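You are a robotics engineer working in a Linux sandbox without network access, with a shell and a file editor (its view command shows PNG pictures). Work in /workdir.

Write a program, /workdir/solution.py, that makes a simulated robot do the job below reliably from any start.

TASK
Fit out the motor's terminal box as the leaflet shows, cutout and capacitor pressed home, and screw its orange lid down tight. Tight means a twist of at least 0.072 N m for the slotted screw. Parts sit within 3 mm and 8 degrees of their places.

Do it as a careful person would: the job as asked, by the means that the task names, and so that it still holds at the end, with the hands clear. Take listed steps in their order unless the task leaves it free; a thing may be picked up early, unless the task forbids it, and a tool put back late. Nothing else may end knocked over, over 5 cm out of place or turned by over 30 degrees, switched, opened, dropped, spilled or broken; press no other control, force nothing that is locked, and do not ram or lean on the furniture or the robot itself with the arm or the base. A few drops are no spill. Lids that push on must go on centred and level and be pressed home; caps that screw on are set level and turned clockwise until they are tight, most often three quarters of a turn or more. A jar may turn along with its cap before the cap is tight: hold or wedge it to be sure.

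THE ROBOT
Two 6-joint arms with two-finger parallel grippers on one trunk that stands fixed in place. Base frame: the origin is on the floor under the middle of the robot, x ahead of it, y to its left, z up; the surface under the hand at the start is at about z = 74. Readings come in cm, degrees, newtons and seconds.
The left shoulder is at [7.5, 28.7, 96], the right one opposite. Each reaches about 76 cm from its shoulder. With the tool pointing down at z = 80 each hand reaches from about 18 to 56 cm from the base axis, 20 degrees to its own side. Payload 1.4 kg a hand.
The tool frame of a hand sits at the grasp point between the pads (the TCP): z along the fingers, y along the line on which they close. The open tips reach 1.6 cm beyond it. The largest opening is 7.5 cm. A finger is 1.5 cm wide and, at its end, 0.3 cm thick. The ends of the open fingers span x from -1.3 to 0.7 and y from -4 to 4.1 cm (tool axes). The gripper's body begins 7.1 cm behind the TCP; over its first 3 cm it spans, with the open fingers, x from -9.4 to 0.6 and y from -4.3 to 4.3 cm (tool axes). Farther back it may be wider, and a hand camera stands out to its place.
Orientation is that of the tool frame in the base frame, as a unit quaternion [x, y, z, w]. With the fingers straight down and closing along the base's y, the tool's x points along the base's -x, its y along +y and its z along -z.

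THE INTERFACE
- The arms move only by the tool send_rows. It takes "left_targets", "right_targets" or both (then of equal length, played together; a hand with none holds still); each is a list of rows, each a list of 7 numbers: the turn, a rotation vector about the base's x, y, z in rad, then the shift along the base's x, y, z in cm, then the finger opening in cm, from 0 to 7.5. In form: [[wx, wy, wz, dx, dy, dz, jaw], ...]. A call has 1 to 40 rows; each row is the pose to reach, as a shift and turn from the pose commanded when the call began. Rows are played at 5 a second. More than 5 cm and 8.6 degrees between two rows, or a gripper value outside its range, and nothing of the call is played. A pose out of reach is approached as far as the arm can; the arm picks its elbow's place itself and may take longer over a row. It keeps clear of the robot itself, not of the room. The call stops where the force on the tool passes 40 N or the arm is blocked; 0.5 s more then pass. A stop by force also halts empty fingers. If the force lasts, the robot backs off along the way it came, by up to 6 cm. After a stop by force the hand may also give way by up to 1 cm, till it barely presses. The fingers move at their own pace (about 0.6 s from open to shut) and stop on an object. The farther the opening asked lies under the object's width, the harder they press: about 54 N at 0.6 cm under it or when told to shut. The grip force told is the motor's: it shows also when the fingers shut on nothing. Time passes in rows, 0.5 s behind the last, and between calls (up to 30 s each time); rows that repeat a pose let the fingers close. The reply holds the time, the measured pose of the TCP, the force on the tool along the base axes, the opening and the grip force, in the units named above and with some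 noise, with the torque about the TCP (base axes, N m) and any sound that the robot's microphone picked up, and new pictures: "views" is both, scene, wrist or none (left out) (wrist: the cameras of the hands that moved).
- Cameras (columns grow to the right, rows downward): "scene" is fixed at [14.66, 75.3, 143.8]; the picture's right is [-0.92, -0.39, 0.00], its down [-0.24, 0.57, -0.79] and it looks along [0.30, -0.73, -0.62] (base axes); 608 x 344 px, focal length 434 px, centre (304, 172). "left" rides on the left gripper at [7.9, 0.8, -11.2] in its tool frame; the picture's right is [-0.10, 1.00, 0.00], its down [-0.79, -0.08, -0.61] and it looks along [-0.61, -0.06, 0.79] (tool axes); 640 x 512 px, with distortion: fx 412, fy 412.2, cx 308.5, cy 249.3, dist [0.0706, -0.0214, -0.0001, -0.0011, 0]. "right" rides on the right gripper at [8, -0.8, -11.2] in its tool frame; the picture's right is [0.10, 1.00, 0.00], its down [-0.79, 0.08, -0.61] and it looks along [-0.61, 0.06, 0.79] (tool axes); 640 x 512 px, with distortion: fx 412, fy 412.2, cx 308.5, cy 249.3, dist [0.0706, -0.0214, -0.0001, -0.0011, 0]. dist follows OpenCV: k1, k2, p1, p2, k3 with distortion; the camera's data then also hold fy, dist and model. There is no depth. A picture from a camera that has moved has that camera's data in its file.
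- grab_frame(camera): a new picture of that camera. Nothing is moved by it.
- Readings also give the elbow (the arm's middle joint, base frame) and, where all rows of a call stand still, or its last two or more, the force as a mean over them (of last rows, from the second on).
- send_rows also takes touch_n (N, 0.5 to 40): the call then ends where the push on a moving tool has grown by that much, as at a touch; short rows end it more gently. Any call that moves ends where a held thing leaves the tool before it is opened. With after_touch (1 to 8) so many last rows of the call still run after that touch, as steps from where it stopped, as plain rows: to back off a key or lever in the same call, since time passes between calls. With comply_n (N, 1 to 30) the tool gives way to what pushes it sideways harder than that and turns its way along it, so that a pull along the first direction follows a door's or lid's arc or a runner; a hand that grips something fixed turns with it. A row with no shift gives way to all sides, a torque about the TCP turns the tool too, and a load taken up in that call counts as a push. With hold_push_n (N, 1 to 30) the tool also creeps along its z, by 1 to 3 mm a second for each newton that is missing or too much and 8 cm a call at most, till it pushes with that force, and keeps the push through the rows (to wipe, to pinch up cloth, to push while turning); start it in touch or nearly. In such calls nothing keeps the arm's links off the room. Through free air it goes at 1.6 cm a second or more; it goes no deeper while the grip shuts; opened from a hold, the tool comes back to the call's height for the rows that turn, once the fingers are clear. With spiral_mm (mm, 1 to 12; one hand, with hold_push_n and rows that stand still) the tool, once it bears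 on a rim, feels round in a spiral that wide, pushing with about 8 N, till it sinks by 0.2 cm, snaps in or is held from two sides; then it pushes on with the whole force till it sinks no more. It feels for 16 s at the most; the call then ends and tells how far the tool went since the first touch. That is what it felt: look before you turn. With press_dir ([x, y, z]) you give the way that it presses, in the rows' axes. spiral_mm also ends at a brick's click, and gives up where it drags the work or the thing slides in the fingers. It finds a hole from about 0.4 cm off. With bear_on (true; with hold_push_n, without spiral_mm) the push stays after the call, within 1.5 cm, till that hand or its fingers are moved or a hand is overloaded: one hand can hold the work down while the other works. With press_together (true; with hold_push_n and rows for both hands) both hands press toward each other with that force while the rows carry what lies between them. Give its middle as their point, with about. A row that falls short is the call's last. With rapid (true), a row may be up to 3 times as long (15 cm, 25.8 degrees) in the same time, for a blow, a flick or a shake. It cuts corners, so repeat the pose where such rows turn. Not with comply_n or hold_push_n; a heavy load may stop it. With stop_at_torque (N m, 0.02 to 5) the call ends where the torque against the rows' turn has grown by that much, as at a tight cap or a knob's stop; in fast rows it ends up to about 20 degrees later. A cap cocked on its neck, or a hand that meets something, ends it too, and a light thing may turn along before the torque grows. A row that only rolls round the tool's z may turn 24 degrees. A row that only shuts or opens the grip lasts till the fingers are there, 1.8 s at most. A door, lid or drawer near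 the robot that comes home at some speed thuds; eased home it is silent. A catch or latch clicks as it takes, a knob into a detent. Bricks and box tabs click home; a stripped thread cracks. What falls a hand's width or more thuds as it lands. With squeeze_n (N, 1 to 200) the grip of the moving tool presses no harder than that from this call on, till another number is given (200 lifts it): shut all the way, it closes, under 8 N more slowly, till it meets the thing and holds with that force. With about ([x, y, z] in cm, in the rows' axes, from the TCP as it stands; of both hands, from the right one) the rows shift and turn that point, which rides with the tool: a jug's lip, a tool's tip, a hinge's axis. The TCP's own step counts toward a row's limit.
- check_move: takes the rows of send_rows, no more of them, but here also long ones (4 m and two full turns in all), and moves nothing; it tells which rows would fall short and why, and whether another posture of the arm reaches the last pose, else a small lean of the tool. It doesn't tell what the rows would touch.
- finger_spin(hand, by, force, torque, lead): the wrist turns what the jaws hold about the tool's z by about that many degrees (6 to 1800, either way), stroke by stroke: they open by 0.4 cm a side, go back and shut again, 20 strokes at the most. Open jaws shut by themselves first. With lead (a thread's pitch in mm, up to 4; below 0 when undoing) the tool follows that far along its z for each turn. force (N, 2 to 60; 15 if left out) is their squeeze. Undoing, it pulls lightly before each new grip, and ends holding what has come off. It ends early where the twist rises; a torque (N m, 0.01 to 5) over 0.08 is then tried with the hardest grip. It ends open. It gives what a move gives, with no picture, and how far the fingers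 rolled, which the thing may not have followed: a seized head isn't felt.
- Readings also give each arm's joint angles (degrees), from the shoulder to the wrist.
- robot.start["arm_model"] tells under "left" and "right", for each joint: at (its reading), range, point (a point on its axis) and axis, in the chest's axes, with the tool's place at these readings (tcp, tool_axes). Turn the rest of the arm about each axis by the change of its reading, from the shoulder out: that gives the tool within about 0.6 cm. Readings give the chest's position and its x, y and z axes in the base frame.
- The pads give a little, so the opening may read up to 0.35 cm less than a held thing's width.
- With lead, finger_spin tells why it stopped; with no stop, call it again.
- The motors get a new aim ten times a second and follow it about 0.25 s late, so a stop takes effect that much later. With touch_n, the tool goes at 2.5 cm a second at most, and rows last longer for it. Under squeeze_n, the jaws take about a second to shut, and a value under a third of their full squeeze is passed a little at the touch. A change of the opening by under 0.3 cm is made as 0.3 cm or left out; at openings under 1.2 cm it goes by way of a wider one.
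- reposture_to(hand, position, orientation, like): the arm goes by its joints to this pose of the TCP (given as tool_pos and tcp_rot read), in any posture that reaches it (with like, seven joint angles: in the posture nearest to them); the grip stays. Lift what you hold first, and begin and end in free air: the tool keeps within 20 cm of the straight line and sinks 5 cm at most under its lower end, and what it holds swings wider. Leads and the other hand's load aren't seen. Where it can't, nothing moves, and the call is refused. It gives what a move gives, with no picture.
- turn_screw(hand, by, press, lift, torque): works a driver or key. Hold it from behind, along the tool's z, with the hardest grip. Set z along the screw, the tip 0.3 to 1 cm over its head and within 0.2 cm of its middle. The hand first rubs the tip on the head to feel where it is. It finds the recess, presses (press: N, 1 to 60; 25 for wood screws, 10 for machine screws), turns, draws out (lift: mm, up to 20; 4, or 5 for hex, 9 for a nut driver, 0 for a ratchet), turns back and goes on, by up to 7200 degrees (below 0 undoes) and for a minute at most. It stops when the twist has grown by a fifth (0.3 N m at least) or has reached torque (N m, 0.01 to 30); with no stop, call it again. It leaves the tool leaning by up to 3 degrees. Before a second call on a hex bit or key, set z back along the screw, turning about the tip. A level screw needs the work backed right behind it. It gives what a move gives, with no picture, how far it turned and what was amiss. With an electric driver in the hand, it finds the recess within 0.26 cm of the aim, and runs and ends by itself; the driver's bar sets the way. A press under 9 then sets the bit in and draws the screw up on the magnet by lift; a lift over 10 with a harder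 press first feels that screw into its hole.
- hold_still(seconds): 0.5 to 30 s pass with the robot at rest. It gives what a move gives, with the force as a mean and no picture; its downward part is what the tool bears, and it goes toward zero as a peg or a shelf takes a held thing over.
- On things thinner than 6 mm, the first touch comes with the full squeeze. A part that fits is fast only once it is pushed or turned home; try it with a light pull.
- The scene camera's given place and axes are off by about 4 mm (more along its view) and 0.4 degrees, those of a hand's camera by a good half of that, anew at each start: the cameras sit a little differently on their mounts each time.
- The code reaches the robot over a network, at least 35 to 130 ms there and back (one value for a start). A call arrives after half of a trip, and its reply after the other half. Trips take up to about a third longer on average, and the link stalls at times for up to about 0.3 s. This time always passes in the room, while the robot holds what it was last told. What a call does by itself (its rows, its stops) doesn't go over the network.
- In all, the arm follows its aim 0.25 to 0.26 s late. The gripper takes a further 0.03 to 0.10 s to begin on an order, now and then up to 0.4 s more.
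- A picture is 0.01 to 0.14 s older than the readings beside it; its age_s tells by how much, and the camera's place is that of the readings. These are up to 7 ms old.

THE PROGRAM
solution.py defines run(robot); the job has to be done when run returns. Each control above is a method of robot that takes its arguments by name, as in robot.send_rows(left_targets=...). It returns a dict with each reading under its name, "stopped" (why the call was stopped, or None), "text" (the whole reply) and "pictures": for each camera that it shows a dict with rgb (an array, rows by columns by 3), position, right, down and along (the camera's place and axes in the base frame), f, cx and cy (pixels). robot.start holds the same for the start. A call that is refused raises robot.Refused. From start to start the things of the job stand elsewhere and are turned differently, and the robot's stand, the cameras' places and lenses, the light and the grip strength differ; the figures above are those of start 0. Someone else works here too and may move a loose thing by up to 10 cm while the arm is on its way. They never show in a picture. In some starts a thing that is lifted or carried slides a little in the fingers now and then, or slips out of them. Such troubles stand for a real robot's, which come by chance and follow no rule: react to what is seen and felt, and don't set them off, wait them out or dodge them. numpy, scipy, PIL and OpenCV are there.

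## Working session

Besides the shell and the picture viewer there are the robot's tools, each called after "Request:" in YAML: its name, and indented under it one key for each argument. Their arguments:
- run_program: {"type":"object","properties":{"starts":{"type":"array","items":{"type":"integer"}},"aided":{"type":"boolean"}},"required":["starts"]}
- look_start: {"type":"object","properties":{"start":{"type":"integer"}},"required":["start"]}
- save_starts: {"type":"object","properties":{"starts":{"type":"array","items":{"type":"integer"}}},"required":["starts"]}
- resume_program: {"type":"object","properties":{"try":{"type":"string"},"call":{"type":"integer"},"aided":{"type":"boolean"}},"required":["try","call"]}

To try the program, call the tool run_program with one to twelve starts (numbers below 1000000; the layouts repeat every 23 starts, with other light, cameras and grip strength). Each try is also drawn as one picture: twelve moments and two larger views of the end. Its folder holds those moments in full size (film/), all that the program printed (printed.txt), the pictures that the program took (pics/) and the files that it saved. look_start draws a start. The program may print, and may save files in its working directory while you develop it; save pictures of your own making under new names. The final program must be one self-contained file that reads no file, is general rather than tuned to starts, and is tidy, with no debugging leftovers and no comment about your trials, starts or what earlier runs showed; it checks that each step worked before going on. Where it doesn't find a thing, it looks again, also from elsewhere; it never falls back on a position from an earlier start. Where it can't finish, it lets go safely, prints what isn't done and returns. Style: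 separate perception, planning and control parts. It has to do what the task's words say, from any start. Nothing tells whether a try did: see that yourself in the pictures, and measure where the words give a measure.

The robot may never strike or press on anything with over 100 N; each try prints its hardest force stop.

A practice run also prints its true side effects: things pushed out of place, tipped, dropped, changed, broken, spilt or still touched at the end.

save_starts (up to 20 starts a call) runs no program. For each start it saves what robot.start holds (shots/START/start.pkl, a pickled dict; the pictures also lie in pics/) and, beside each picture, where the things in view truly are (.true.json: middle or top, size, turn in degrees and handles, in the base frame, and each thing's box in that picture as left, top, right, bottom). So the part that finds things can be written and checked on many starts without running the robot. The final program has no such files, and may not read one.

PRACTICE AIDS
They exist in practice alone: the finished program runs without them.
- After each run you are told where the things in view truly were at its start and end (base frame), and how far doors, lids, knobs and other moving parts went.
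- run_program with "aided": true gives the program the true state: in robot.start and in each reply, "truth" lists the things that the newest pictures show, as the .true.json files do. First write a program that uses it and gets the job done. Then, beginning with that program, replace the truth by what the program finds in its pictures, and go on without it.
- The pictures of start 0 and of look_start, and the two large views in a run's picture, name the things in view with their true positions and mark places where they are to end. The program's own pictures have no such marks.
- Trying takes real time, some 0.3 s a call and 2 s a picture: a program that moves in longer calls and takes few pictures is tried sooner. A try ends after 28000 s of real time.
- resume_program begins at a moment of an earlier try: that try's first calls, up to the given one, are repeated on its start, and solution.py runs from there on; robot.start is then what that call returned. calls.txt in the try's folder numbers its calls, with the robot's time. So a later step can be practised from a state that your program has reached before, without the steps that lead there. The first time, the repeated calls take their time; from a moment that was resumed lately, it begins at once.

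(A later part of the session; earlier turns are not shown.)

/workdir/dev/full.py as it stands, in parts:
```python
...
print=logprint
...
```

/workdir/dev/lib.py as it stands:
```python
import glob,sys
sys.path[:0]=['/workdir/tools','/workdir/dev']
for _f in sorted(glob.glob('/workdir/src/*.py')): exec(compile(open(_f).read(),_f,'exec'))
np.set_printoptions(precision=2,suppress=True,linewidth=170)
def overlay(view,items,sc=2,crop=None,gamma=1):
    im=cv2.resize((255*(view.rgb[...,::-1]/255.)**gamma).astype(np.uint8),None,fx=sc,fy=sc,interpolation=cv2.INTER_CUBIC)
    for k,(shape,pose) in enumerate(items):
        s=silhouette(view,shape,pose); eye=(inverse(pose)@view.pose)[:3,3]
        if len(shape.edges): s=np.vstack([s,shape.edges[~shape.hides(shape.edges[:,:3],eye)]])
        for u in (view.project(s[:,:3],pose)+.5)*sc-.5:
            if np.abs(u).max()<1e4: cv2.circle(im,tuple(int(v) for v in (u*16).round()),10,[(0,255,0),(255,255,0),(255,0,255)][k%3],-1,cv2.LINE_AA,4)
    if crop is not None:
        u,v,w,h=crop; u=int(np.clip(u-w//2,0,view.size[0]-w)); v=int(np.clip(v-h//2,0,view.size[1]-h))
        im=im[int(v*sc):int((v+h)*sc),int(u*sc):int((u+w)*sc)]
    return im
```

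```bash
cd /workdir; cat src/60_job.py; cat src/25_parts.py
```

```text
# ======================================================================================
# The job.
# ======================================================================================

PARKED = {"left": np.radians([50, -25, 105, 70, 0, 0]), "right": np.radians([-50, -25, 105, 70, 0, 0])}
ABOVE_ALL = TABLE_Z + 22
TIGHT_TORQUE, STROKE_PRESS, FIRM_PRESS = 0.075, 0.25, 0.55


class Workcell:
    """The two arms and all that is known about the bench; moves the arms through free air and looks."""

    def __init__(self, robot):
        self.robot, self.rng = robot, np.random.default_rng(0)
        self.hands = {name: Hand(robot, name) for name in HANDS}
        self.usable, self.out = list(self.hands.values()), list(self.hands.values())
        self.box, self.clutter, self.scene = None, None, None
        self.loose, self.placed, self.views, self.sightings = [], [], [], {}
        self.load, self.lost, self.impostors, self.lid_slip, self.astray = None, [], [], 0.0, False

    def space(self, hand, without=None, planned=True):
        """The room for a hand, with the other arm parked or, if not planned ahead, where it is."""
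        other = next(h for h in self.hands.values() if h is not hand)
        things = arm_obstacles(other.arm, PARKED[other.name] if planned else other.posture, FULL_OPENING)
        if self.box is not None:
            things += motor_obstacles(self.box, self.clutter.slack / 2 if self.clutter else 0)
        if self.clutter is None:
            return Space(hand.arm, things, ABOVE_ALL)
        things += [o for part, seat in self.placed for o in part_obstacles(part, self.box @ seat)]
        things += [o for thing in self.loose if thing is not without for o in part_obstacles(thing.part, thing.pose)]
        return Space(hand.arm, things + [self.clutter], misses=hand.misses)

    def drive(self, hand, posture, jaw=None):
        """Moves straight away from what is near, sets the jaws, and goes on to come straight down to a posture."""
        if not hand.anchored:
            hand.anchor()
        jaw, space = hand.jaw if jaw is None else jaw, self.space(hand, planned=False)
        carried = [carried_balls(self.load.part, self.load.grip)] if self.load and self.load.hand is hand else []
        now, then = (np.vstack([hand_balls(hand.name, opening), *carried]) for opening in (hand.opening, max(jaw, 0) or hand.opening))
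        out, back = way_out(space, hand.posture, now, np.vstack([now, then])), way_out(space, posture, then, then)
        path = plan_path(space, out[-1], back[-1], then, self.rng)
        if path is None:
            raise Trouble(f"no free path for the {hand.name} arm")
        hand.lead = np.zeros(6)
        if len(out) > 1:
            hand.follow([*out[1:], out[-1]])
        if abs(jaw - hand.jaw) > 0.1:
            hand.set_jaw(jaw)
        hand.follow([*path, *back[::-1], posture, posture])

    def park(self, hand):
        if hand in self.out:
            self.drive(hand, PARKED[hand.name])
            self.out.remove(hand)

    def travel(self, hand, posture, jaw=None):
        """Moves a hand to a posture, with the other one out of the way."""
        for other in [h for h in self.out if h is not hand]:
            self.park(other)
        self.out = [hand]
        self.drive(hand, posture, jaw)

    def visit(self, hand, postures):
        """Takes a picture from each of the postures that can be reached."""
        views = []
        for posture in tour(postures, hand.posture):
            try:
                self.travel(hand, posture, FULL_OPENING)
            except Trouble:
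                continue
            views.append(hand.look())
        return views

    def view_box(self, hand, count):
        space, middle = self.space(hand), self.box[:3, 3] - Z
        for distances in ((21, 32), (30, 45)):
            postures, cost = viewpoints(space, middle, distances, self.rng, 55, keep=1500)
            if len(postures) > 10:
                break
        used = [view.read for view, fit in self.sightings.items() if fit and view.hand == hand.name]
        self.views += self.visit(hand, spread_out(postures, cost, count, used))

    def calibrate(self):
        """Fits both arms' models and the box's pose to all pictures so far."""
        for hand in self.hands.values():
            own = [view for view in self.views if view.hand == hand.name]
            if len(own) > 2:
                hand.mount = find_mount(own[-12:])
        for view in self.views:
            if view not in self.sightings:
                fit = sight_box(self.hands[view.hand].place(view))
                self.sightings[view] = fit and Fit(inverse(view.pose) @ fit.pose, fit.information)
        seen = {view: fit for view, fit in self.sightings.items() if fit}
        if not seen:
            raise Trouble("the terminal box is not where it was seen")
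        poses = np.array([view.pose @ fit.pose for view, fit in seen.items()])
        apart = np.linalg.norm(poses[:, None, :3, 3] - poses[:, :3, 3], axis=2) + angle_between(poses[:, None], poses) / 3
        middle = int(apart.sum(1).argmin())
        seen = dict(item for item, near in zip(seen.items(), apart[middle] < 12) if near)
        self.box = frame(rz(heading(poses[middle, :3, 0])), (*poses[middle, :2, 3], RIM_Z))
        rows = [(view.hand, view.read, self.hands[view.hand].mount @ fit.pose, fit) for view, fit in seen.items()]
        arms, self.box, misses = calibrate(rows, self.box)
        for hand in self.hands.values():
            hand.arm = arms[hand.name]
            hand.wood = wood_colour([view for view in self.views if view.hand == hand.name], self.box)
        for view in self.views:
            self.hands[view.hand].place(view)
        good = [row[0] for row, miss in zip(rows, misses) if miss < 6]
        self.usable = [hand for hand in self.hands.values() if good.count(hand.name) > 1]
        return misses

    def find_box(self):
        """Looks for the box with the scene camera and, if that doesn't show it, with the hands' cameras."""
        self.scene = View(self.robot.grab_frame(camera="scene")["pictures"]["scene"])
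        score, pose = max((search_box(v) for v in (self.scene, View(self.robot.start["pictures"]["scene"]))), key=first)
        for bearing in (0, -35, 35, -70, 70):
            for hand in self.hands.values():
                if score > 0.45:
                    self.box = pose
                    return
                self.views += self.visit(hand, [np.radians([bearing, -15, 85, 70, 0, 0])])
                score, pose = search_box(self.views[-1])
        raise Trouble("the terminal box was not found")

    def follow_box(self, seen):
        """Takes over a sighting of the box that differs by more than the calibration's errors: it was pushed."""
        self.astray = False
        if abs(wrap(heading(seen[:3, 0]) - heading(self.box[:3, 0]))) > 1.5 or np.linalg.norm((seen - self.box)[:2, 3]) > 1.1:
            self.box = frame(rz(heading(seen[:3, 0])), (*seen[:2, 3], RIM_Z))

    def bench_points(self, spacing=4.0, radius=44.0):
        steps = np.arange(-radius, radius + 1, spacing)
        points = np.array([(x, y, 0) for x in steps for y in steps if np.hypot(x, y) < radius])
        points += (*self.box[:2, 3], TABLE_Z)
        reach = np.min([np.linalg.norm(points[:, :2] - base[:2], axis=1) for base in ARM_BASE.values()], 0)
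        return points[(reach < 78) & (points[:, 0] > -15)]

    def lenses(self):
        return {view.hand: view for view in self.views if view.opening > FULL_OPENING - 0.5}

    def survey(self):
        for hand in self.hands.values():
            self.park(hand)
        self.find_box()
        for hand in self.hands.values():
            self.view_box(hand, 5)
        self.calibrate()
        spaces = [self.space(hand) for hand in self.usable]
        sweep = plan_sweep(spaces, self.lenses(), self.views, self.bench_points(), self.box, self.rng)
        for hand in sorted(self.usable, key=lambda h: h not in self.out):
            self.views += self.visit(hand, sweep[hand.name])
        self.calibrate()

    def map_bench(self, wanted):
        self.clutter, self.loose = Clutter(self.box), []
        self.take_stock(self.study(self.views), wanted, [])

    def study(self, views):
        """Enters pictures into the map, and returns the groups of spots that they show."""
        spots = []
        for view in views:
            self.clutter.carve(view)
            spots += find_spots(view, self.box)
        self.clutter.rebuild()
        return group_spots([spot for spot in spots if self.clutter.on_top(spot.place)])

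    def take_stock(self, groups, wanted, known, least=0.0):
        """Adds the wanted parts that are found among the groups of spots, other than known things."""
        known = known + [thing for thing in self.impostors if thing.part in wanted]
        found = assign([g for g in groups if not any(thing.shows_as(g[0]) for thing in known)], wanted, self.box)
        found = [thing for thing in found if thing.score > least]
        for thing in found:
            self.clutter.explained[thing] = self.clutter.footprint(thing.part.shape, thing.pose)
        self.clutter.rebuild()
        self.loose += found
        return found

    def look_at(self, place, distance, earlier=(), along=None, steepest=50.0, show=None):
        """A picture of a place from a side unlike those of earlier ones. If possible it is taken along a level
        direction, either way, and shows some given points past the fingers."""

        def judge(lens, cameras):
            sights = unit(place - cameras[:, :3, 3])
            cost = sum(3 * np.exp(-8 * np.sum((sights - unit(place - view.pose[:3, 3])) ** 2, 1)) for view in earlier)
            if along is not None:
                cost -= 8 * np.minimum(np.abs(sights @ along), 0.9 * np.sin(np.radians(steepest)))
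            if show is not None:
                cost += 8 * np.mean(~lens.sees(lens.lens(apply(inverse(cameras), show)), 10), 1)
            return cost

        for distances in ((distance, 1.3 * distance), (1.3 * distance, 2 * distance), (2 * distance, 2 * distance + 20)):
            options = []
            for hand in self.usable:
                own = functools.partial(judge, self.lenses()[hand.name])
                postures, cost = viewpoints(self.space(hand), place, distances, self.rng, steepest, own)
                cost += 0.01 * np.linalg.norm((postures - hand.posture) * JOINT_REACH, axis=1) + 0.4 * (hand not in self.out)
                options += [(cost[k], hand, postures[k]) for k in np.argsort(cost)[:2]]
            for _, hand, posture in sorted(options, key=first):
                seen = self.visit(hand, [posture])
                if seen:
                    return seen[0]
        raise Trouble(f"no view of {np.round(place[:2])} can be had")

    def touching(self, thing):
        """The other loose parts that lie against one."""
        body, others = apply(thing.pose, thing.part.shape.points), [t for t in self.loose if t is not thing]
        return [t for t in others if min(o.distance(body).min() for o in part_obstacles(t.part, t.pose)) < 0.7]

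    def inspect(self, thing):
        """Looks at a loose part from close by till it is clear how it lies; returns whether it is still there."""
        part, views, spots, seen = thing.part, [], [], None
        if thing.on_box():
            return True
        for _ in range(4):
            along = thing.pose[:3, 1] if part is CAPACITOR else None
            views.append(self.look_at(thing.pose[:3, 3], max(17, 3.2 * part.radius), views, along))
            spots += [g[0] for g in self.study([mask_out(views[-1], self.touching(thing))]) if thing.shows_as(g[0])]
            seen = spots and recognise(sorted(spots, key=lambda spot: -spot.clearness), part, self.box)
            end_on = seen and part is SCREW and seen.rest > 0 and len(spots) < 2
            if seen and not end_on and seen.score > 0.6 and seen.lead > (0.1 if part is CAPACITOR else 0.03):
                break
            if not seen and len(views) > 1:
                break
        if not seen or seen.score < 0.55:
            self.impostors += [thing] if seen else []
            self.lose(thing)
            return False
        thing.rest, thing.pose = seen.rest, seen.pose
        return True

    def lose(self, thing):
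        self.loose.remove(thing)
        self.lost.append(thing.pose[:3, 3])
        self.clutter.explained.pop(thing, None)
        self.clutter.rebuild()

    def untangle(self, views, part):
        """Looks for a part that lies against another loose one, which may have been moved there."""
        kinds = [kind for kind in PARTS if kind is not part and any(thing.part is kind for thing in self.loose)]
        self.take_stock(self.study(views), kinds, self.loose, 0.6)
        groups = self.study([mask_out(view, self.loose) for view in views])
        return self.take_stock(groups, [part], [thing for thing in self.loose if thing.part is part])

    def search(self, part):
        """Looks for a part around the place where something was lost, and then all over the bench."""
        views = []
        while self.lost:
            place = np.array([*self.lost.pop()[:2], TABLE_Z])
            for _ in range(3):
                with contextlib.suppress(Trouble):
                    views.append(self.look_at(place, 28, views))
                if self.take_stock(self.study(views), [part], self.loose):
                    return
            if self.untangle(views, part):
                return
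        sweep = plan_sweep([self.space(h) for h in self.usable], self.lenses(), views, self.bench_points(), self.box, self.rng)
        for hand in sorted(self.usable, key=lambda h: h not in self.out):
            views += self.visit(hand, sweep[hand.name])
        if not self.take_stock(self.study(views), [part], self.loose):
            self.untangle(views, part)

    def locate(self, part):
        """A loose part of this kind that has just been seen from close by."""
        for searches in range(5):
            self.impostors = self.impostors if searches % 4 else []
            if searches:
                self.search(part)
            for thing in sorted((t for t in self.loose if t.part is part), key=lambda t: -t.score):
                if self.inspect(thing):
                    return thing
        raise Missing(f"no {part.name} was found")


# ======================================================================================
# The parts: how they rest, how they are held and where they belong in the box's frame.
# ======================================================================================

FLAT_RESTS = [np.eye(3), ry(90), rx(90), rx(180)]


class Part:
    """A hold is (closing axis, width, points of the part that may lie between the pads); a mark is
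    (point, normal, colour); areas bound the part's size in a picture, in square cm. For each of its rests,
    the detours list those in which it may be set down to be gripped anew."""

    def __init__(self, name, shape, areas, marks, rests, holds, pads, seat, turns=(0, 180), feet=0.0, detours=None):
        self.name, self.shape, self.areas, self.marks, self.holds, self.pads = name, shape, areas, marks, holds, pads
        self.detours = detours or [range(rest + 1) for rest in range(len(rests))]
        self.rests = [frame(r, (0, 0, TABLE_Z + feet - (shape.points @ r[2]).min())) for r in rests]
        self.seats = [frame(rz(turn), seat) for turn in turns]
        self.low, self.high = shape.points.min(0), shape.points.max(0)
        self.radius = np.linalg.norm(self.high - self.low) / 2

    def resting(self, rest, place, yaw):
        return frame(rz(yaw), (place[0], place[1], 0)) @ self.rests[rest]

    def yaw_range(self, rest):
        """After how many degrees about the vertical the resting part looks the same."""
        return 360 // len(self.seats) if abs(self.rests[rest][2, 2]) > 0.9 else 360


def face_marks(half, top, others, places):
    """Marks on the six faces of a brick; those along its y have several."""
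    marks = [(side * half[1] * Y, side * Y, others) for side in (-1, 1)]
    for normal, colour in ((Z, top), (-Z, others), (X, others), (-X, others)):
        marks += [(normal * half + y * Y, normal, colour) for y in places]
    return marks


def cutout_marks():
    pins = [((0, y, -1.08) + 0.17 * normal, normal, "brass") for y in (-0.5, 0.5) for normal in (X, -X, Y, -Y, -Z)]
    return face_marks((0.8, 1.0, 0.65), "white", "black", (-0.4, 0, 0.4)) + pins


def capacitor_marks():
    marks = [(1.5 * ry(turn) @ Z + y * Y, ry(turn) @ Z, "white") for turn in (-60, 0, 60) for y in (-2, 2)]
    for side, colour in ((-1, "black"), (1, "white")):
        marks += [((x, 2.9 * side, z), side * Y, colour) for x in (-0.15, 0.15) for z in (-0.6, -0.3, 0)]
    return marks


SMALL_PADS = [(-0.15, 0.75), (0.0, 1.05), (0.1, 1.3)]
BLOCK = Part("terminal block", block_shape(), (3, 14), face_marks((0.8, 1.9, 0.75), "brass", "white", (-1.5, 0, 1.5)),
             FLAT_RESTS, [(Y, 3.8, [(0, 0, 0)]), (X, 1.6, [(0, 0, 0)]), (Z, 1.5, [(0, 0, 0)])],
             SMALL_PADS, PEGS + (0, 0, 0.75))
CUTOUT = Part("thermal cutout", cutout_shape(), (1.6, 8), cutout_marks(),
              FLAT_RESTS + [ry(37)], [(Y, 2.0, [0.1 * Z, -0.2 * Z]), (X, 1.6, [0.1 * Z, -0.2 * Z])],
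              SMALL_PADS, SOCKET + (0, 0, 0.65), detours=[(0, 4), (1, 4), (0, 2), (1, 3, 4), (4,)])
CAPACITOR = Part("capacitor", capacitor_shape(), (7, 30), capacitor_marks(),
                 [np.eye(3)], [(ry(roll) @ X, 2.9, [0 * Y, -0.4 * Y, 0.4 * Y]) for roll in (0, -12, 12, -24, 24, -36, 36)],
                 [(-0.25, 0.85), (-0.2, 1.05)], CLIPS + (0, 0.24, 1.48), turns=(0,), feet=-0.08)
GROMMET = Part("grommet", grommet_shape(), (1.6, 8), face_marks((0.71, 0.7, 0.94), "black", "black", (-0.3, 0, 0.3)),
               FLAT_RESTS, [(Y, 1.4, [(0, 0, 0.1)]), (X, 2.1, [(0, 0, 0.1)])],
               SMALL_PADS, (0, BOX_WALL / 2 - BOX_Y, -0.96))
LID = Part("lid", lid_shape(), (35, 260), [],
           [np.eye(3)], [(X, 2 * HOOD_X, [(0, y, 1.9) for y in (0, -1.5, 1.5)])],
           [(-0.3, 0.5), (0.0, 1.0)], (0, 0, 0), feet=LID_LIP)
SCREW = Part("screw", screw_shape(), (0.25, 3.7), [],
             [ry(79.5), rx(180)], [(Y, 0.88, [HEAD_HEIGHT / 2 * Z]), (ry(10.5) @ Z, 1.8, [-0.56 * Z])],
             [(-0.1, 1.25), (0.15, 1.25)], (0, 0, 0), turns=range(0, 360, 10), detours=[(0,), (0,)])
FITTINGS = (BLOCK, CUTOUT, CAPACITOR, GROMMET)
PARTS = FITTINGS + (LID, SCREW)


@functools.lru_cache(maxsize=None)
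def closed_box(slip, side=0, end=0):
    """The lid, which sits this far along the box's y, with one long wall and one end wall under it: -1, 1 or none."""
    solids, edges = list(LID.shape.solids), [LID.shape.edges]
    if side:
        solids += [cuboid(*sorted(side * (BOX_X - depth) for depth in (0, 0.1)), -BOX_Y, BOX_Y, -BOX_HEIGHT, 0) - slip * Y]
        edges += [line((side * BOX_X, -BOX_Y, 0), (side * BOX_X, BOX_Y, 0), 0.3)]
        edges += [label_edges(0.2) - np.r_[slip * Y, 0, 0, 0]] if side < 0 else []
    if end:
        solids += [cuboid(-BOX_X, BOX_X, *sorted(end * (BOX_Y - depth) for depth in (0, 0.1)), -BOX_HEIGHT, 0) - slip * Y]
        edges += [line((-BOX_X, end * BOX_Y, 0), (BOX_X, end * BOX_Y, 0), 0.3)]
    return Shape(solids, edges, 0.3)


class Seating:
    """How a part goes in. By heights above its seat: where it is stopped (each with the least and the greatest
    miss that ends there), below which it is surely in, down to where a trial is commanded, from where it is
    lowered, and down to where the fingers have room. Then the push that it gets while held (N), whether it has to
    snap home, and how exactly it has to be set along the box's y, where nothing guides it."""

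    def __init__(self, ledges, inside, trial, above, release=0.0, push=3.0, snaps=False, slack=np.inf):
        self.ledges, self.inside, self.trial, self.above, self.release = ledges, inside, trial, above, release
        self.push, self.snaps, self.slack = push, snaps, slack


ANY_MISS = (0.075, np.inf)
LID_PLAY, SCREW_STANDS, SCREW_SEATED, THREAD_PITCH = 0.12, 0.56, 0.05, 0.08
SCREW_TURN = 360 * (SCREW_STANDS - SCREW_SEATED) / THREAD_PITCH
SCREW_LEDGES = {SHANK_LENGTH: (0.19, np.inf), SHANK_LENGTH - LID_PLATE: (0.1, 0.25), SCREW_STANDS: (-1.0, 0.15)}
SEATINGS = {
    BLOCK: Seating({1.1: ANY_MISS}, 0.5, 0.45, 3.2, push=6),
    CUTOUT: Seating({0.6: ANY_MISS}, 0.33, -0.05, 3.1, push=18, snaps=True),
    CAPACITOR: Seating({1.6: ANY_MISS}, 1.2, 0.75, 3.0, release=0.8, push=0, snaps=True, slack=0.1),
    GROMMET: Seating({1.9: ANY_MISS, 1.6: ANY_MISS}, 1.25, 0.95, 3.0, push=9),
    LID: Seating({LID_LIP: ANY_MISS}, 0.2, -0.3, 3.0, slack=0.06),
    SCREW: Seating(SCREW_LEDGES, 0.84, 0.6, 3.0, release=0.7, push=0),
}
```

```bash
cd /workdir; python - <<'E'
L=[l.split() for l in open('/workdir/runs/093_start213/calls.txt')]
L=[l for l in L if l and l[0].isdigit()]
prev=0;s='';mark=0
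for l in L:
    t=float(l[1])
    if 600<t<1900:
        if t>mark+60: s+=f'\n[{l[0]}:{t:.0f}] '; mark=t
        s+=f"{ {'send_rows':'','grab_frame':'G','reposture_to':'R'}[l[3]] }{t-prev:.1f} "
    prev=t
print(s)
E
ls runs/087_start190 runs/091_start197 dev tools; ls -d runs/*start{6,29,52,75,98,144,167,190} 2>/dev/null; cat dev/harness.py; cat tools/mode.sh; cat dev/full.py; cat dev/short.py; nproc
```

```text
[332:603] 4.6 1.8 G0.1 4.1 G0.2 4.0 G0.1 1.2 1.0 1.0 G0.1 2.2 4.6 4.6 2.4 G0.1 1.4 G0.1 3.0 G0.1 4.0 G0.1 3.0 G0.2 3.8 G0.1 3.9 G0.1 1.8 G0.1 1.2 1.3 1.3 1.0 G0.1 2.0 1.2 
[369:665] 4.7 1.0 G0.1 3.2 G0.0 2.4 G0.1 10.5 4.6 1.4 G0.1 4.0 G0.1 4.1 G0.1 1.2 1.0 1.1 G0.1 2.3 4.7 1.6 G0.0 2.6 0.8 1.0 1.2 1.0 1.4 1.2 2.4 G0.1 
[401:726] 6.2 4.6 2.2 G0.1 4.0 G0.1 1.2 1.0 1.0 G0.1 1.5 4.2 G0.1 1.4 G0.0 3.2 G0.0 3.8 G0.1 3.1 G0.1 3.8 G0.1 1.8 G0.1 1.2 1.0 1.3 1.0 G0.1 3.0 1.2 4.6 4.6 1.6 G0.2 
[437:795] 11.6 4.5 1.9 4.7 4.4 G0.1 4.1 G0.1 4.2 G0.1 4.1 G0.1 1.3 1.1 1.0 G0.2 2.5 4.6 3.3 G0.1 2.3 0.9 1.0 1.2 1.0 1.5 1.3 2.0 G0.1 
[466:857] 7.6 0.8 2.2 4.6 3.8 G0.2 4.3 G0.1 4.1 G0.1 1.2 1.0 1.0 G0.2 2.3 4.6 3.5 G0.1 1.5 G0.1 3.2 G0.1 4.0 G0.1 3.2 G0.1 4.0 G0.1 1.9 G0.1 1.4 1.0 1.3 1.0 G0.1 2.1 
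[502:917] 1.2 2.8 G0.1 5.4 1.2 G0.1 3.3 G0.1 5.3 G0.1 2.2 G0.2 4.0 G0.1 3.9 G0.1 3.4 G0.2 5.5 1.4 G0.1 3.4 4.7 4.6 G0.1 1.6 1.0 2.3 1.1 
[531:980] 4.7 2.4 G0.1 3.7 G0.1 2.0 2.9 G0.1 2.5 G0.1 3.8 G0.1 4.2 G0.1 3.9 G0.1 7.8 4.6 G0.1 4.4 G0.1 4.1 G0.1 1.5 3.9 G0.2 4.3 G0.1 
[559:1042] 4.7 G0.1 4.5 G0.1 4.6 G0.0 1.7 1.0 2.1 1.2 4.1 G0.1 3.5 G0.1 2.9 G0.1 4.7 G0.1 3.7 G0.1 3.0 G0.1 5.3 G0.1 5.6 1.8 G0.1 3.5 G0.1 3.9 G0.1 
[590:1104] 3.4 G0.1 4.0 G0.1 5.4 1.6 G0.1 6.7 4.6 1.1 G0.1 4.1 G0.2 4.0 G0.1 1.2 1.0 1.3 1.0 1.5 1.0 1.7 1.2 4.7 4.6 0.8 G0.1 3.9 G0.1 3.2 G0.1 
[621:1166] 2.8 G0.1 4.1 G0.1 3.4 G0.1 4.3 G0.1 2.8 G0.2 3.9 G0.1 3.5 G0.1 5.6 1.0 G0.1 4.1 G0.1 3.4 G0.1 2.6 G0.1 2.9 4.6 2.5 G0.1 4.0 G0.1 4.1 G0.0 
[652:1228] 4.0 G0.1 4.0 G0.1 4.0 G0.1 4.0 G0.2 1.2 1.0 1.2 1.0 1.4 1.0 2.1 1.3 4.6 1.2 G0.1 3.7 G0.1 2.3 G0.1 3.0 G0.1 3.6 G0.1 5.3 2.2 G0.1 2.9 G0.3 2.4 G0.0 2.5 G0.1 
[688:1292] 6.6 3.0 G0.1 3.9 G0.1 1.2 4.1 G0.1 4.2 G0.1 4.2 G0.2 4.4 G0.2 4.7 G0.0 4.6 G0.1 1.2 1.0 1.2 1.1 1.3 1.1 1.2 2.2 G0.1 5.1 2.4 G0.1 3.0 G0.0 3.7 G0.1 
[722:1358] 5.3 0.8 G0.1 7.8 G0.0 2.9 G0.1 4.6 1.0 G0.1 2.3 G0.1 2.2 G0.2 2.6 G0.1 4.9 2.0 G0.1 3.5 G0.1 4.6 1.0 G0.1 4.7 1.8 4.2 G0.1 2.8 G0.1 4.6 
[753:1420] 2.2 G0.1 4.8 G0.1 4.1 G0.1 4.7 2.0 G0.1 2.6 G0.1 6.3 4.6 0.8 G0.1 4.6 4.6 2.2 G0.1 4.6 G0.1 4.4 G0.1 4.4 G0.1 1.2 1.0 1.0 G0.1 
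[782:1480] 1.9 4.6 3.2 G0.1 2.5 0.8 1.0 1.2 1.0 1.4 1.0 4.6 2.0 G0.1 6.1 3.2 1.3 4.6 1.0 G0.1 4.0 G0.1 1.2 1.0 1.0 G0.1 1.6 4.6 3.4 G0.1 1.8 G0.1 
[814:1543] 3.5 G0.1 4.0 G0.1 3.4 G0.1 4.2 G0.1 3.9 G0.1 2.1 G0.1 1.1 1.0 1.2 1.0 1.9 1.2 4.6 0.8 G0.1 5.9 3.6 1.2 4.6 1.8 G0.1 3.8 G0.3 1.4 6.2 
[845:1607] 4.5 1.0 4.6 3.8 3.6 G0.1 1.4 6.6 5.2 1.0 4.6 3.8 3.6 G0.2 1.3 6.7 3.6 1.0 4.9 
[864:1668] 3.9 3.6 G0.1 1.3 6.7 4.4 1.0 4.8 3.9 3.6 1.0 5.4 3.6 1.0 4.7 3.8 3.6 1.1 
[882:1728] 6.6 4.0 1.2 4.6 3.8 3.6 1.0 5.5 3.5 1.0 4.7 3.8 3.6 1.0 6.2 3.7 1.0 4.7 
[900:1789] 3.8 3.6 1.0 6.7 4.4 1.0 4.7 3.8 3.6 1.0 5.4 3.7 1.0 4.6 3.8 3.6 1.1 5.5 
[918:1852] 4.4 1.2 4.6 3.8 3.7 1.0 6.7 4.0 1.0 4.6 3.8 3.7 1.0 4.5 R0.8 2.0 1.0 
dev:
__pycache__
akin.py
bias.py
boxba.py
boxobs.py
caldbg.py
calls.py
chain.py
cmdtrack.py
edge.py
errfit.py
errfit2.py
ex.py
exp.py
exp1.py
exp10.py
exp11.py
exp12.py
exp13.py
exp14.py
exp15.py
exp16.py
exp17.py
exp18.py
exp19.py
exp2.py
exp20.py
exp21.py
exp22.py
exp23.py
exp24.py
exp25.py
exp26.py
exp27.py
exp3.py
exp30.py
exp31.py
exp32.py
exp33.py
exp34.py
exp4.py
exp5.py
exp6.py
exp7.py
exp8.py
exp9.py
findtest.py
fingerfit.py
fitbox.py
fric.py
full.py
g5.py
hard.py
hard2.py
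harness.py
heldset.py
kin.py
leaf.py
leaf2.py
lib.py
lidba.py
measure.py
mounts.py
part.py
partba.py
pics.py
plantest.py
plat.py
refresh.py
resurvey.py
run1.py
s6.py
sag.py
sag2.py
sag3.py
scr1.py
scr2.py
scr3.py
scr4.py
scr5.py
scr6.py
scr7.py
short.py
showmap.py
spyshow.py
stress.py
sv.py
t1.py
t10.py
t11.py
t12.py
t13.py
t14.py
t15.py
t16.py
t17.py
t18.py
t19.py
t2.py
t20.py
t21.py
t22.py
t23.py
t24.py
t25.py
t26.py
t27.py
t28.py
t29.py
t3.py
t30.py
t31.py
t32.py
t33.py
t34.py
t35.py
t36.py
t37.py
t4.py
t40.py
t41.py
t42.py
t43.py
t44.py
t45.py
t46.py
t47.py
t48.py
t49.py
t5.py
t50.py
t51.py
t52.py
t53.py
t54.py
t6.py
t60.py
t61.py
t62.py
t7.py
t8.py
t9.py
tracer.py
upto.py
vis0.py
why.py
why2.py

runs/087_start190:
105_block.jpg
113_seated.jpg
122_pre.jpg
129_held.jpg
133_cutout.jpg
135_cutout.jpg
137_cutout.jpg
139_cutout.jpg
141_cutout.jpg
143_cutout.jpg
145_cutout.jpg
147_cutout.jpg
163_seated.jpg
188_pre.jpg
195_held.jpg
198_capac.jpg
200_capac.jpg
202_capac.jpg
204_capac.jpg
213_seated.jpg
249_pre.jpg
255_held.jpg
258_grommet.jpg
260_grommet.jpg
262_grommet.jpg
264_grommet.jpg
273_seated.jpg
281_pre.jpg
288_held.jpg
295_lid.jpg
298_lid.jpg
313_side.jpg
315_side.jpg
317_pre.jpg
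319_pre.jpg
324_pre.jpg
326_tips.jpg
328_tips.jpg
332_held.jpg
351_pre.jpg
353_tips.jpg
355_tips.jpg
357_tips.jpg
361_held.jpg
365_slotted.jpg
367_slotted.jpg
369_slotted.jpg
371_slotted.jpg
373_slotted.jpg
375_slotted.jpg
377_slotted.jpg
379_slotted.jpg
384_seated.jpg
394_pre.jpg
396_tips.jpg
398_tips.jpg
400_tips.jpg
404_held.jpg
408_slotted.jpg
410_slotted.jpg
412_slotted.jpg
414_slotted.jpg
416_slotted.jpg
418_slotted.jpg
420_slotted.jpg
422_slotted.jpg
424_slotted.jpg
426_slotted.jpg
431_seated.jpg
441_pre.jpg
443_tips.jpg
447_held.jpg
467_pre.jpg
469_tips.jpg
471_tips.jpg
475_trouble.jpg
485_pre.jpg
487_tips.jpg
489_tips.jpg
493_trouble.jpg
502_pre.jpg
504_tips.jpg
506_tips.jpg
510_held.jpg
514_slotted.jpg
516_slotted.jpg
518_slotted.jpg
520_slotted.jpg
522_slotted.jpg
524_slotted.jpg
526_slotted.jpg
531_seated.jpg
587_pre.jpg
610_pre.jpg
632_pre.jpg
634_tips.jpg
636_tips.jpg
638_tips.jpg
642_held.jpg
648_trouble.jpg
660_pre.jpg
662_tips.jpg
664_tips.jpg
668_held.jpg
671_slotted.jpg
673_slotted.jpg
675_slotted.jpg
677_slotted.jpg
679_slotted.jpg
681_slotted.jpg
683_slotted.jpg
688_seated.jpg
788_trouble.jpg
80_pre.jpg
834_head.jpg
864_head.jpg
87_held.jpg
899_head.jpg
91_block.jpg
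933_head.jpg
93_block.jpg
95_block.jpg
97_block.jpg
99_block.jpg
calls.txt
film.png
log.txt
printed.txt
records.pkl
s1.ck
s10.ck
s11.ck
s12.ck
s13.ck
s2.ck
s3.ck
s4.ck
s5.ck
s6.ck
s7.ck
s8.ck
s9.ck
solution.py
spy.pkl
survey.ck

runs/091_start197:
100_held.jpg
104_block.jpg
106_block.jpg
108_block.jpg
110_block.jpg
1163_trouble.jpg
118_seated.jpg
1191_trouble.jpg
1201_trouble.jpg
1211_trouble.jpg
1235_head.jpg
126_pre.jpg
132_held.jpg
1369_head.jpg
136_cutout.jpg
138_cutout.jpg
140_cutout.jpg
142_cutout.jpg
144_cutout.jpg
160_seated.jpg
1624_head.jpg
194_pre.jpg
201_held.jpg
205_capac.jpg
207_capac.jpg
209_capac.jpg
211_capac.jpg
213_capac.jpg
218_seated.jpg
242_pre.jpg
248_held.jpg
251_grommet.jpg
253_grommet.jpg
255_grommet.jpg
257_grommet.jpg
269_seated.jpg
277_pre.jpg
284_held.jpg
291_lid.jpg
294_lid.jpg
311_side.jpg
317_pre.jpg
319_tips.jpg
323_held.jpg
341_pre.jpg
343_tips.jpg
345_tips.jpg
347_tips.jpg
349_tips.jpg
353_held.jpg
357_slotted.jpg
359_slotted.jpg
361_slotted.jpg
363_slotted.jpg
365_slotted.jpg
367_slotted.jpg
369_slotted.jpg
371_slotted.jpg
373_slotted.jpg
378_seated.jpg
386_pre.jpg
388_tips.jpg
392_held.jpg
411_pre.jpg
413_tips.jpg
415_tips.jpg
419_held.jpg
423_slotted.jpg
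425_slotted.jpg
427_slotted.jpg
429_slotted.jpg
431_slotted.jpg
433_slotted.jpg
435_slotted.jpg
437_slotted.jpg
439_slotted.jpg
439_trouble.jpg
459_pre.jpg
461_tips.jpg
463_tips.jpg
465_tips.jpg
469_held.jpg
473_slotted.jpg
475_slotted.jpg
477_slotted.jpg
479_slotted.jpg
481_slotted.jpg
483_slotted.jpg
485_slotted.jpg
490_seated.jpg
501_pre.jpg
503_tips.jpg
507_held.jpg
523_pre.jpg
525_tips.jpg
527_tips.jpg
531_trouble.jpg
540_pre.jpg
542_tips.jpg
546_held.jpg
549_slotted.jpg
551_slotted.jpg
553_slotted.jpg
555_slotted.jpg
557_slotted.jpg
559_slotted.jpg
561_slotted.jpg
563_slotted.jpg
565_slotted.jpg
567_slotted.jpg
569_slotted.jpg
574_seated.jpg
582_pre.jpg
584_tips.jpg
588_held.jpg
608_pre.jpg
610_tips.jpg
612_tips.jpg
616_trouble.jpg
625_pre.jpg
627_tips.jpg
629_tips.jpg
633_held.jpg
637_slotted.jpg
639_slotted.jpg
641_slotted.jpg
643_slotted.jpg
645_slotted.jpg
647_slotted.jpg
649_slotted.jpg
651_slotted.jpg
653_slotted.jpg
653_trouble.jpg
670_pre.jpg
672_tips.jpg
676_held.jpg
680_slotted.jpg
682_slotted.jpg
684_slotted.jpg
686_slotted.jpg
688_slotted.jpg
690_slotted.jpg
692_slotted.jpg
694_slotted.jpg
702_seated.jpg
71_pre.jpg
78_held.jpg
819_trouble.jpg
837_trouble.jpg
862_head.jpg
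94_pre.jpg
calls.txt
film.png
log.txt
printed.txt
records.pkl
s1.ck
s10.ck
s11.ck
s12.ck
s13.ck
s2.ck
s3.ck
s4.ck
s5.ck
s6.ck
s7.ck
s8.ck
s9.ck
solution.py
spy.pkl
survey.ck

tools:
__pycache__
build.py
check.py
creep.py
ends.py
ins.py
lg.sh
lidstats.py
mode.sh
overrun.py
pickstats.py
plot.py
relstats.py
relstats2.py
screwstats.py
sheet.py
snaps.py
sub.py
tightstats.py
turns.py
zerr.py
runs/028_start6
runs/038_start6
runs/039_start6
runs/040_start6
runs/041_start6
runs/042_start6
runs/043_start6
runs/044_start6
runs/045_start6
runs/046_start6
runs/047_start6
runs/048_start6
runs/049_start6
runs/050_start6
runs/051_start6
runs/052_start6
runs/053_start6
runs/063_start29
runs/066_start52
runs/070_start75
runs/074_start98
runs/077_start144
runs/085_start167
runs/087_start190
import lib, pickle, io, os, time, json
from lib import *
class Spy:
    """wraps the robot: counts calls, logs replies, keeps the truth"""
    cap=4400
    def __init__(s,robot,n=0):
        s.r=robot; s.start=robot.start; s.n=n; s.log=[]; s.Refused=robot.Refused; s.truth=robot.start.get('truth'); s.t=robot.start.get('time',0); s.last=robot.start; s.tag=''; s.all={}
    def __getattr__(s,k):
        f=getattr(s.r,k)
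        def call(**kw):
            if s.t>Spy.cap: raise TimeoutError(f'cap at {s.t}')
            r=f(**kw); s.n+=1
            if r.get('pictures') and 'truth' in r: s.truth=r['truth']; s.all.update({(t['name'],tuple(np.round(t['centre']))):t for t in s.truth})
            s.t=r.get('time',s.t); s.last=r
            extra=note(r)
            if extra and k!='grab_frame': print(f'  [{s.n} t={s.t}] {extra[:260]}')
            q={a:b for a,b in r.items() if a not in ('pictures','truth')}
            s.log.append((s.n,k,kw,q,s.tag))
            return r
        return call
    def save(s): pickle.dump(s.log,open('spy.pkl','wb'))
    def true(s,name): return [t for t in s.truth or [] if name in t['name']]
def note(r):
    return ' | '.join(l for l in r['text'].split('\n') if l.strip() and not any(l.startswith(p) for p in ('time:','left_','right_','chest','stops so far','left joints','right joints')))
BYNAME={p.name:p for p in PARTS}
class P(pickle.Pickler):
    def persistent_id(s,o): return 'robot' if isinstance(o,Spy) else o.name if isinstance(o,Part) else None
def dump(obj,spy,name):
    with open(f'{name}.ck','wb') as f: P(f).dump((spy.n,obj))
    print(f'CHECKPOINT {name} call {spy.n} t={spy.t}')
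def load(path,spy):
    class U(pickle.Unpickler):
        def persistent_load(s,i): return spy if i=='robot' else BYNAME[i]
    n,obj=U(open(path,'rb')).load()
    if spy: spy.n=n
    for k,v in dict(lid_slip=0.0,astray=False,impostors=[]).items(): obj.__dict__.setdefault(k,v)
    for h in obj.hands.values(): h.__dict__.setdefault('misses',[])
    obj.__dict__.setdefault('raked',[])
    cl=getattr(obj,'clutter',None)
    if cl is not None and 'known' in cl.__dict__: cl.explained={MOTOR: cl.__dict__.pop('known')}
    if cl is not None: cl.explained=dict(zip([MOTOR,*list(cl.explained)[1:]],cl.explained.values()))
    return obj
def spylog(run):
    L=pickle.load(open(f'/workdir/runs/{run}/spy.pkl','rb'))
    for e in L:
        for p in e[3].get('pictures',{}).values(): p['rgb']=cv2.imdecode(p['rgb'],1)
    return L
def save_overlay(name,view,items,centre=None,size=200,sc=3):
    crop=None if centre is None else (*view.project(np.array([centre]))[0],size,size)
    cv2.imwrite(f'{name}.jpg',overlay(view,items,sc if crop else 1,crop,.65))
def true_box(spy):
    m=spy.true('motor')[0]; return frame(rz(m['yaw']+90),[*m['centre'][:2],88.6])@shift(0,.9,0)
def resume(robot,path):
    spy=Spy(robot); c=load(path,spy)
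    for h in c.hands.values(): h.take(spy.start)
    return spy,c
def checkpoints():
    import glob,re
    out=[]
    for p in sorted(glob.glob('/workdir/runs/*/printed.txt')+glob.glob('/workdir/runs/*/log.txt'),reverse=True):
        if int(p.split('/')[-2][:3])>=53:
            for name,n,t in re.findall(r'CHECKPOINT (\S+) call (\d+) t=([\d.]+)',open(p).read()):
                if os.path.exists(os.path.dirname(p)+'/'+name+'.ck'): out.append((p.split('/')[-2],name,int(n),float(t)))
    return out
def surveyed(n):
    r=[c for c in checkpoints() if c[0].endswith(f'_start{n}') and c[1]=='survey'][0]; return load(f'/workdir/runs/{r[0]}/survey.ck',None)
def matching(robot):
    for r,name,n,t in sorted(checkpoints(),key=lambda c:abs(c[3]-robot.start['time']))[:6]:
        c=load(f'/workdir/runs/{r}/{name}.ck',None)
        if all(np.allclose(h.reply[k+'_tool_pos'],robot.start[k+'_tool_pos'],atol=.4) for k,h in c.hands.items()): return f'/workdir/runs/{r}/{name}.ck'
SHAPES={'BOX':BOX,'CLOSED':closed_box(0.0),'WALLS':WALLS,'HEAD':HEAD,**{p.name+' shape':p.shape for p in PARTS}}
class Light(pickle.Pickler):
    def persistent_id(s,o):
        if isinstance(o,Part): return ('part',o.name)
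        if isinstance(o,Shape): return next((('shape',k) for k,v in SHAPES.items() if v is o),None)
        if isinstance(o,View) and hasattr(o,'call'): return ('view',{k:v for k,v in o.__dict__.items() if k not in('rgb','blind')})
@functools.lru_cache(None)
def pic_files(run):
    calls=[int(l.split()[0]) for l in open(f'/workdir/runs/{run}/calls.txt') if 'grab_frame' in l]
    files=sorted((p for p in glob.glob(f'/workdir/runs/{run}/pics/*.png') if not os.path.basename(p).startswith('000')),key=lambda p:int(os.path.basename(p).split('_')[0]))
    return dict(zip(calls[::-1],files[::-1]))
def rebuild_view(run,d):
    v=View.__new__(View); v.__dict__.update(d); v.rgb=cv2.imread(pic_files(run)[v.call])[...,::-1].copy()
    v.blind=v.paint(finger_shape(v.opening,np.vstack([FINGER,FINGER_ROOT[1:]])),v.tool,3); v.blind[BODY_ROW:]=True
    return v
def records(run,name,calls=None):
    """(call, args, truth) of the recorded perception calls"""
    class U(pickle.Unpickler):
        def persistent_load(s,i): return BYNAME[i[1]] if i[0]=='part' else SHAPES[i[1]] if i[0]=='shape' else rebuild_view(run,i[1])
    with open(f'/workdir/runs/{run}/records.pkl','rb') as f:
        while True:
            try: k,n,blob=pickle.load(f)
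            except EOFError: return
            if k==name and (calls is None or n in calls): yield (n,*U(io.BytesIO(blob)).load())
def view_at(run,n,c,opening=7.5):
    p=pic_files(run)[n][:-3]+'json'; d=json.load(open(p)); d['rgb']=cv2.imread(p[:-4]+'png')[...,::-1]
    h=c.hands['left' if 'left' in p else 'right']; v=View(d); v.read=h.told.solve(v.pose@inverse(CAMERA_MOUNT[h.name])); v.hand,v.opening=h.name,opening
    return h.place(v)
#!/bin/bash
printf "import sys; sys.path.insert(0,'/workdir/dev')\nfrom $1 import run\n" > /workdir/solution.py
import builtins, io, re
LOG=open('log.txt','w',buffering=1); say=builtins.print
def logprint(*a,**k):
    k.pop('file',None); k.pop('flush',None); say(*a,file=LOG,**k)
from tracer import *
import tracer, harness
for m in (lib,tracer,harness): m.print=logprint
print=logprint
def stamp(): return f'[{S.spy.n} t={S.spy.t:.0f}]'
def near(part,p):
    t=sorted(S.spy.true(KEY[part]),key=lambda t:np.linalg.norm(np.array(t['centre'][:2])-p[:2]))
    return t and (np.round(t[0]['centre'],1).tolist(),t[0]['tilt'],t[0]['yaw'])
after(Hand,'dip',lambda r,h,p,hi,lo:None)
def on_plan(mv,c,th,goals):
    if mv is None: return print(stamp(),'PLAN none',th.part.name,th.pose[:2,3])
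    T=th.pose@mv.tool
    if mv.stroke is not None: return print(stamp(),'PLAN RAKE',th.part.name,th.pose[:2,3],mv.hand,f'cost {mv.cost:.1f} slack {c.clutter.slack} lean {lean(T)} stroke',mv.stroke,'tip',apply(T,[TIP_Z*Z])[0],'true',near(th.part,th.pose[:3,3]))
    print(stamp(),'PLAN',th.part.name,th.pose[:2,3],'rest',th.rest,f'score {th.score:.2f}',mv.hand,'final' if mv.final else f'stop {mv.target.pose[:2,3]}',f'lean {lean(T)} cost {mv.cost:.1f}',f'ASKEW tilt {np.degrees(np.arcsin(T[2,1])):.0f} yaw {wrap(heading(T[:3,1])-heading((th.pose@inverse(mv.grip))[:3,1])):.0f} o {mv.opening:.1f}' if mv.askew else '','true',near(th.part,th.pose[:3,3]))
after(Fitter,'plan',on_plan)
def on_tips(r,v,t,level):
    print('  tips',None if r is None else apply(inverse(v.tool),[r[:3,3]])[0],f'lv{lowest_point(v.tool,v.opening)-TABLE_Z:+.2f}/{level-TABLE_Z:+.2f}'.replace(".",","))
    save_overlay(f'{S.spy.n}_tips',v,[(t.part.shape,t.pose if r is None else r)],t.pose[:3,3],160,3)
after(lib,'find_at_fingertips',on_tips)
after(Fitter,'target',lambda r,c,mv,g:print('  grip change',tw(c.load.grip@inverse(mv.grip))[:3].round(),(c.load.grip-mv.grip)[:3,3],'goal' if r else 'NO GOAL'))
after(Fitter,'centre_capacitor',lambda r,c,s:print(stamp(),'centred'))
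after(Fitter,'put_down',lambda r,c,s=None:print(stamp(),'put down',c.loose[-1].pose[:2,3]))
after(Fitter,'press_home',lambda r,c,p,s:print(stamp(),'pressed',r))
after(Workcell,'inspect',lambda r,c,t:r or print(stamp(),'LOST',t.part.name,t.pose[:2,3],near(t.part,t.pose[:3,3])))
after(Workcell,'take_stock',lambda r,c,g,w,*a:print(stamp(),'stock',[(t.part.name[-5:],t.pose[:2,3].round().tolist()) for t in r]))
after(Covering,'set_on',lambda r,A,t:print('  on',tw(inverse(A.site.pose@A.seat)@A.hand.pose@A.load.grip)))
after(Covering,'offset',lambda r,A:print('  lid off',r))
def on_seated(r,v,part,pose,screens):
    print(stamp(),'seated',None if r is None else tw(inverse(pose)@r),truth(part))
    save_overlay(f'{S.spy.n}_seated',v,[(part.shape,pose if r is None else r)],pose[:3,3],200,2)
after(lib,'find_seated',on_seated)
def on_side(r,v,lid):
    print(stamp(),'lid_on_box',None if r is None else tw(r),truth(LID)); save_overlay(f'{S.spy.n}_side',v,[(LID.shape,lid)]+([(WALLS,lid@inverse(r))] if r is not None else []))
after(lib,'lid_on_box',on_side)
def on_head(r,v,hole,scr):
    print(stamp(),'head',r,truth(SCREW)); save_overlay(f'{S.spy.n}_head',v,[(HEAD,hole@shift(z=r or 0))],hole[:3,3],120,3)
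after(lib,'head_height',on_head)
after(Driver,'take_hold',lambda r,d:print(f' {S.spy.n} hold',d.miss(),d.hand.opening,f'{d.site.fit.share:.2f}',end=''))
after(Driver,'stroke',lambda r,d,tq:print(tq,' ->',r,[(t[2],int(t[4])) for t in truth(SCREW)]))
after(lib,'plan_strokes',lambda r,*a:print(stamp(),'STROKES',r and (r[0],5*len(r[1]),lean(r[1][0]))))
after(Hand,'look',lambda v,h:setattr(v,'call',S.spy.n))
REC=open('records.pkl','wb')
def record(name):
    f=getattr(lib,name)
    def g(*a):
        b=io.BytesIO(); Light(b).dump((a,S.spy.truth)); pickle.dump((name,S.spy.n,b.getvalue()),REC); REC.flush()
        return f(*a)
    setattr(lib,name,g)
for _n in ('find_at_fingertips','lid_on_box','find_seated','head_height','find_again','fit_held'): record(_n)
TROUBLES=[]
_init=Trouble.__init__
def tinit(s,*a):
    _init(s,*a); print(stamp(),'TROUBLE',*a)
    if 'torque gr' in str(a[0]): return
    TROUBLES.append(f'{S.spy.n}:'+re.sub('stopped in row . ','',str(a[0]))[4:40])
    if hasattr(S,'view'): cv2.imwrite(f'{S.spy.n}_trouble.jpg',S.view.rgb[...,::-1])
Trouble.__init__=tinit
def checkpoint(c,spy,name):
    c.truth=[t for t in [*getattr(c,'truth',[]),*spy.all.values()] if name=='survey' or 'motor' in t['name']]
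    if name!='survey': c.views=list(c.lenses().values()); c.sightings={}
    dump(c,spy,name)
def run(robot,stop=99):
    try:
        spy,c=revive(robot); out=[]; t0=time.process_time()
        for k,(name,step,needed) in enumerate(c.steps()):
            if k<c.done or k>=stop: continue
            print(stamp(),'=====',name)
            try: step(); out.append(f'{k}:{spy.t:.0f}')
            except Trouble as e:
                out.append(f'FAIL {name}: {e}'); c.withdraw()
                if needed: break
            c.done=k+1; checkpoint(c,spy,'survey' if k==0 else f's{k}')
        c.withdraw()
    except Exception: say(traceback.format_exc(limit=-3))
    say(' '.join(out),f'cpu {time.process_time()-t0:.0f}'); say(len(TROUBLES),TROUBLES[:8]); spy.save()
from full import *
def few(self, degrees):
    self.site.sight(); self.commands = self.site.pose @ self.tools
    for _ in range(3): self.stroke(TIGHT_TORQUE)
    return True
Driver.tighten=few
_hh=lib.head_height
lib.head_height=lambda *a:(_hh(*a),0.0)[1]
Spy.cap=2900
2
```

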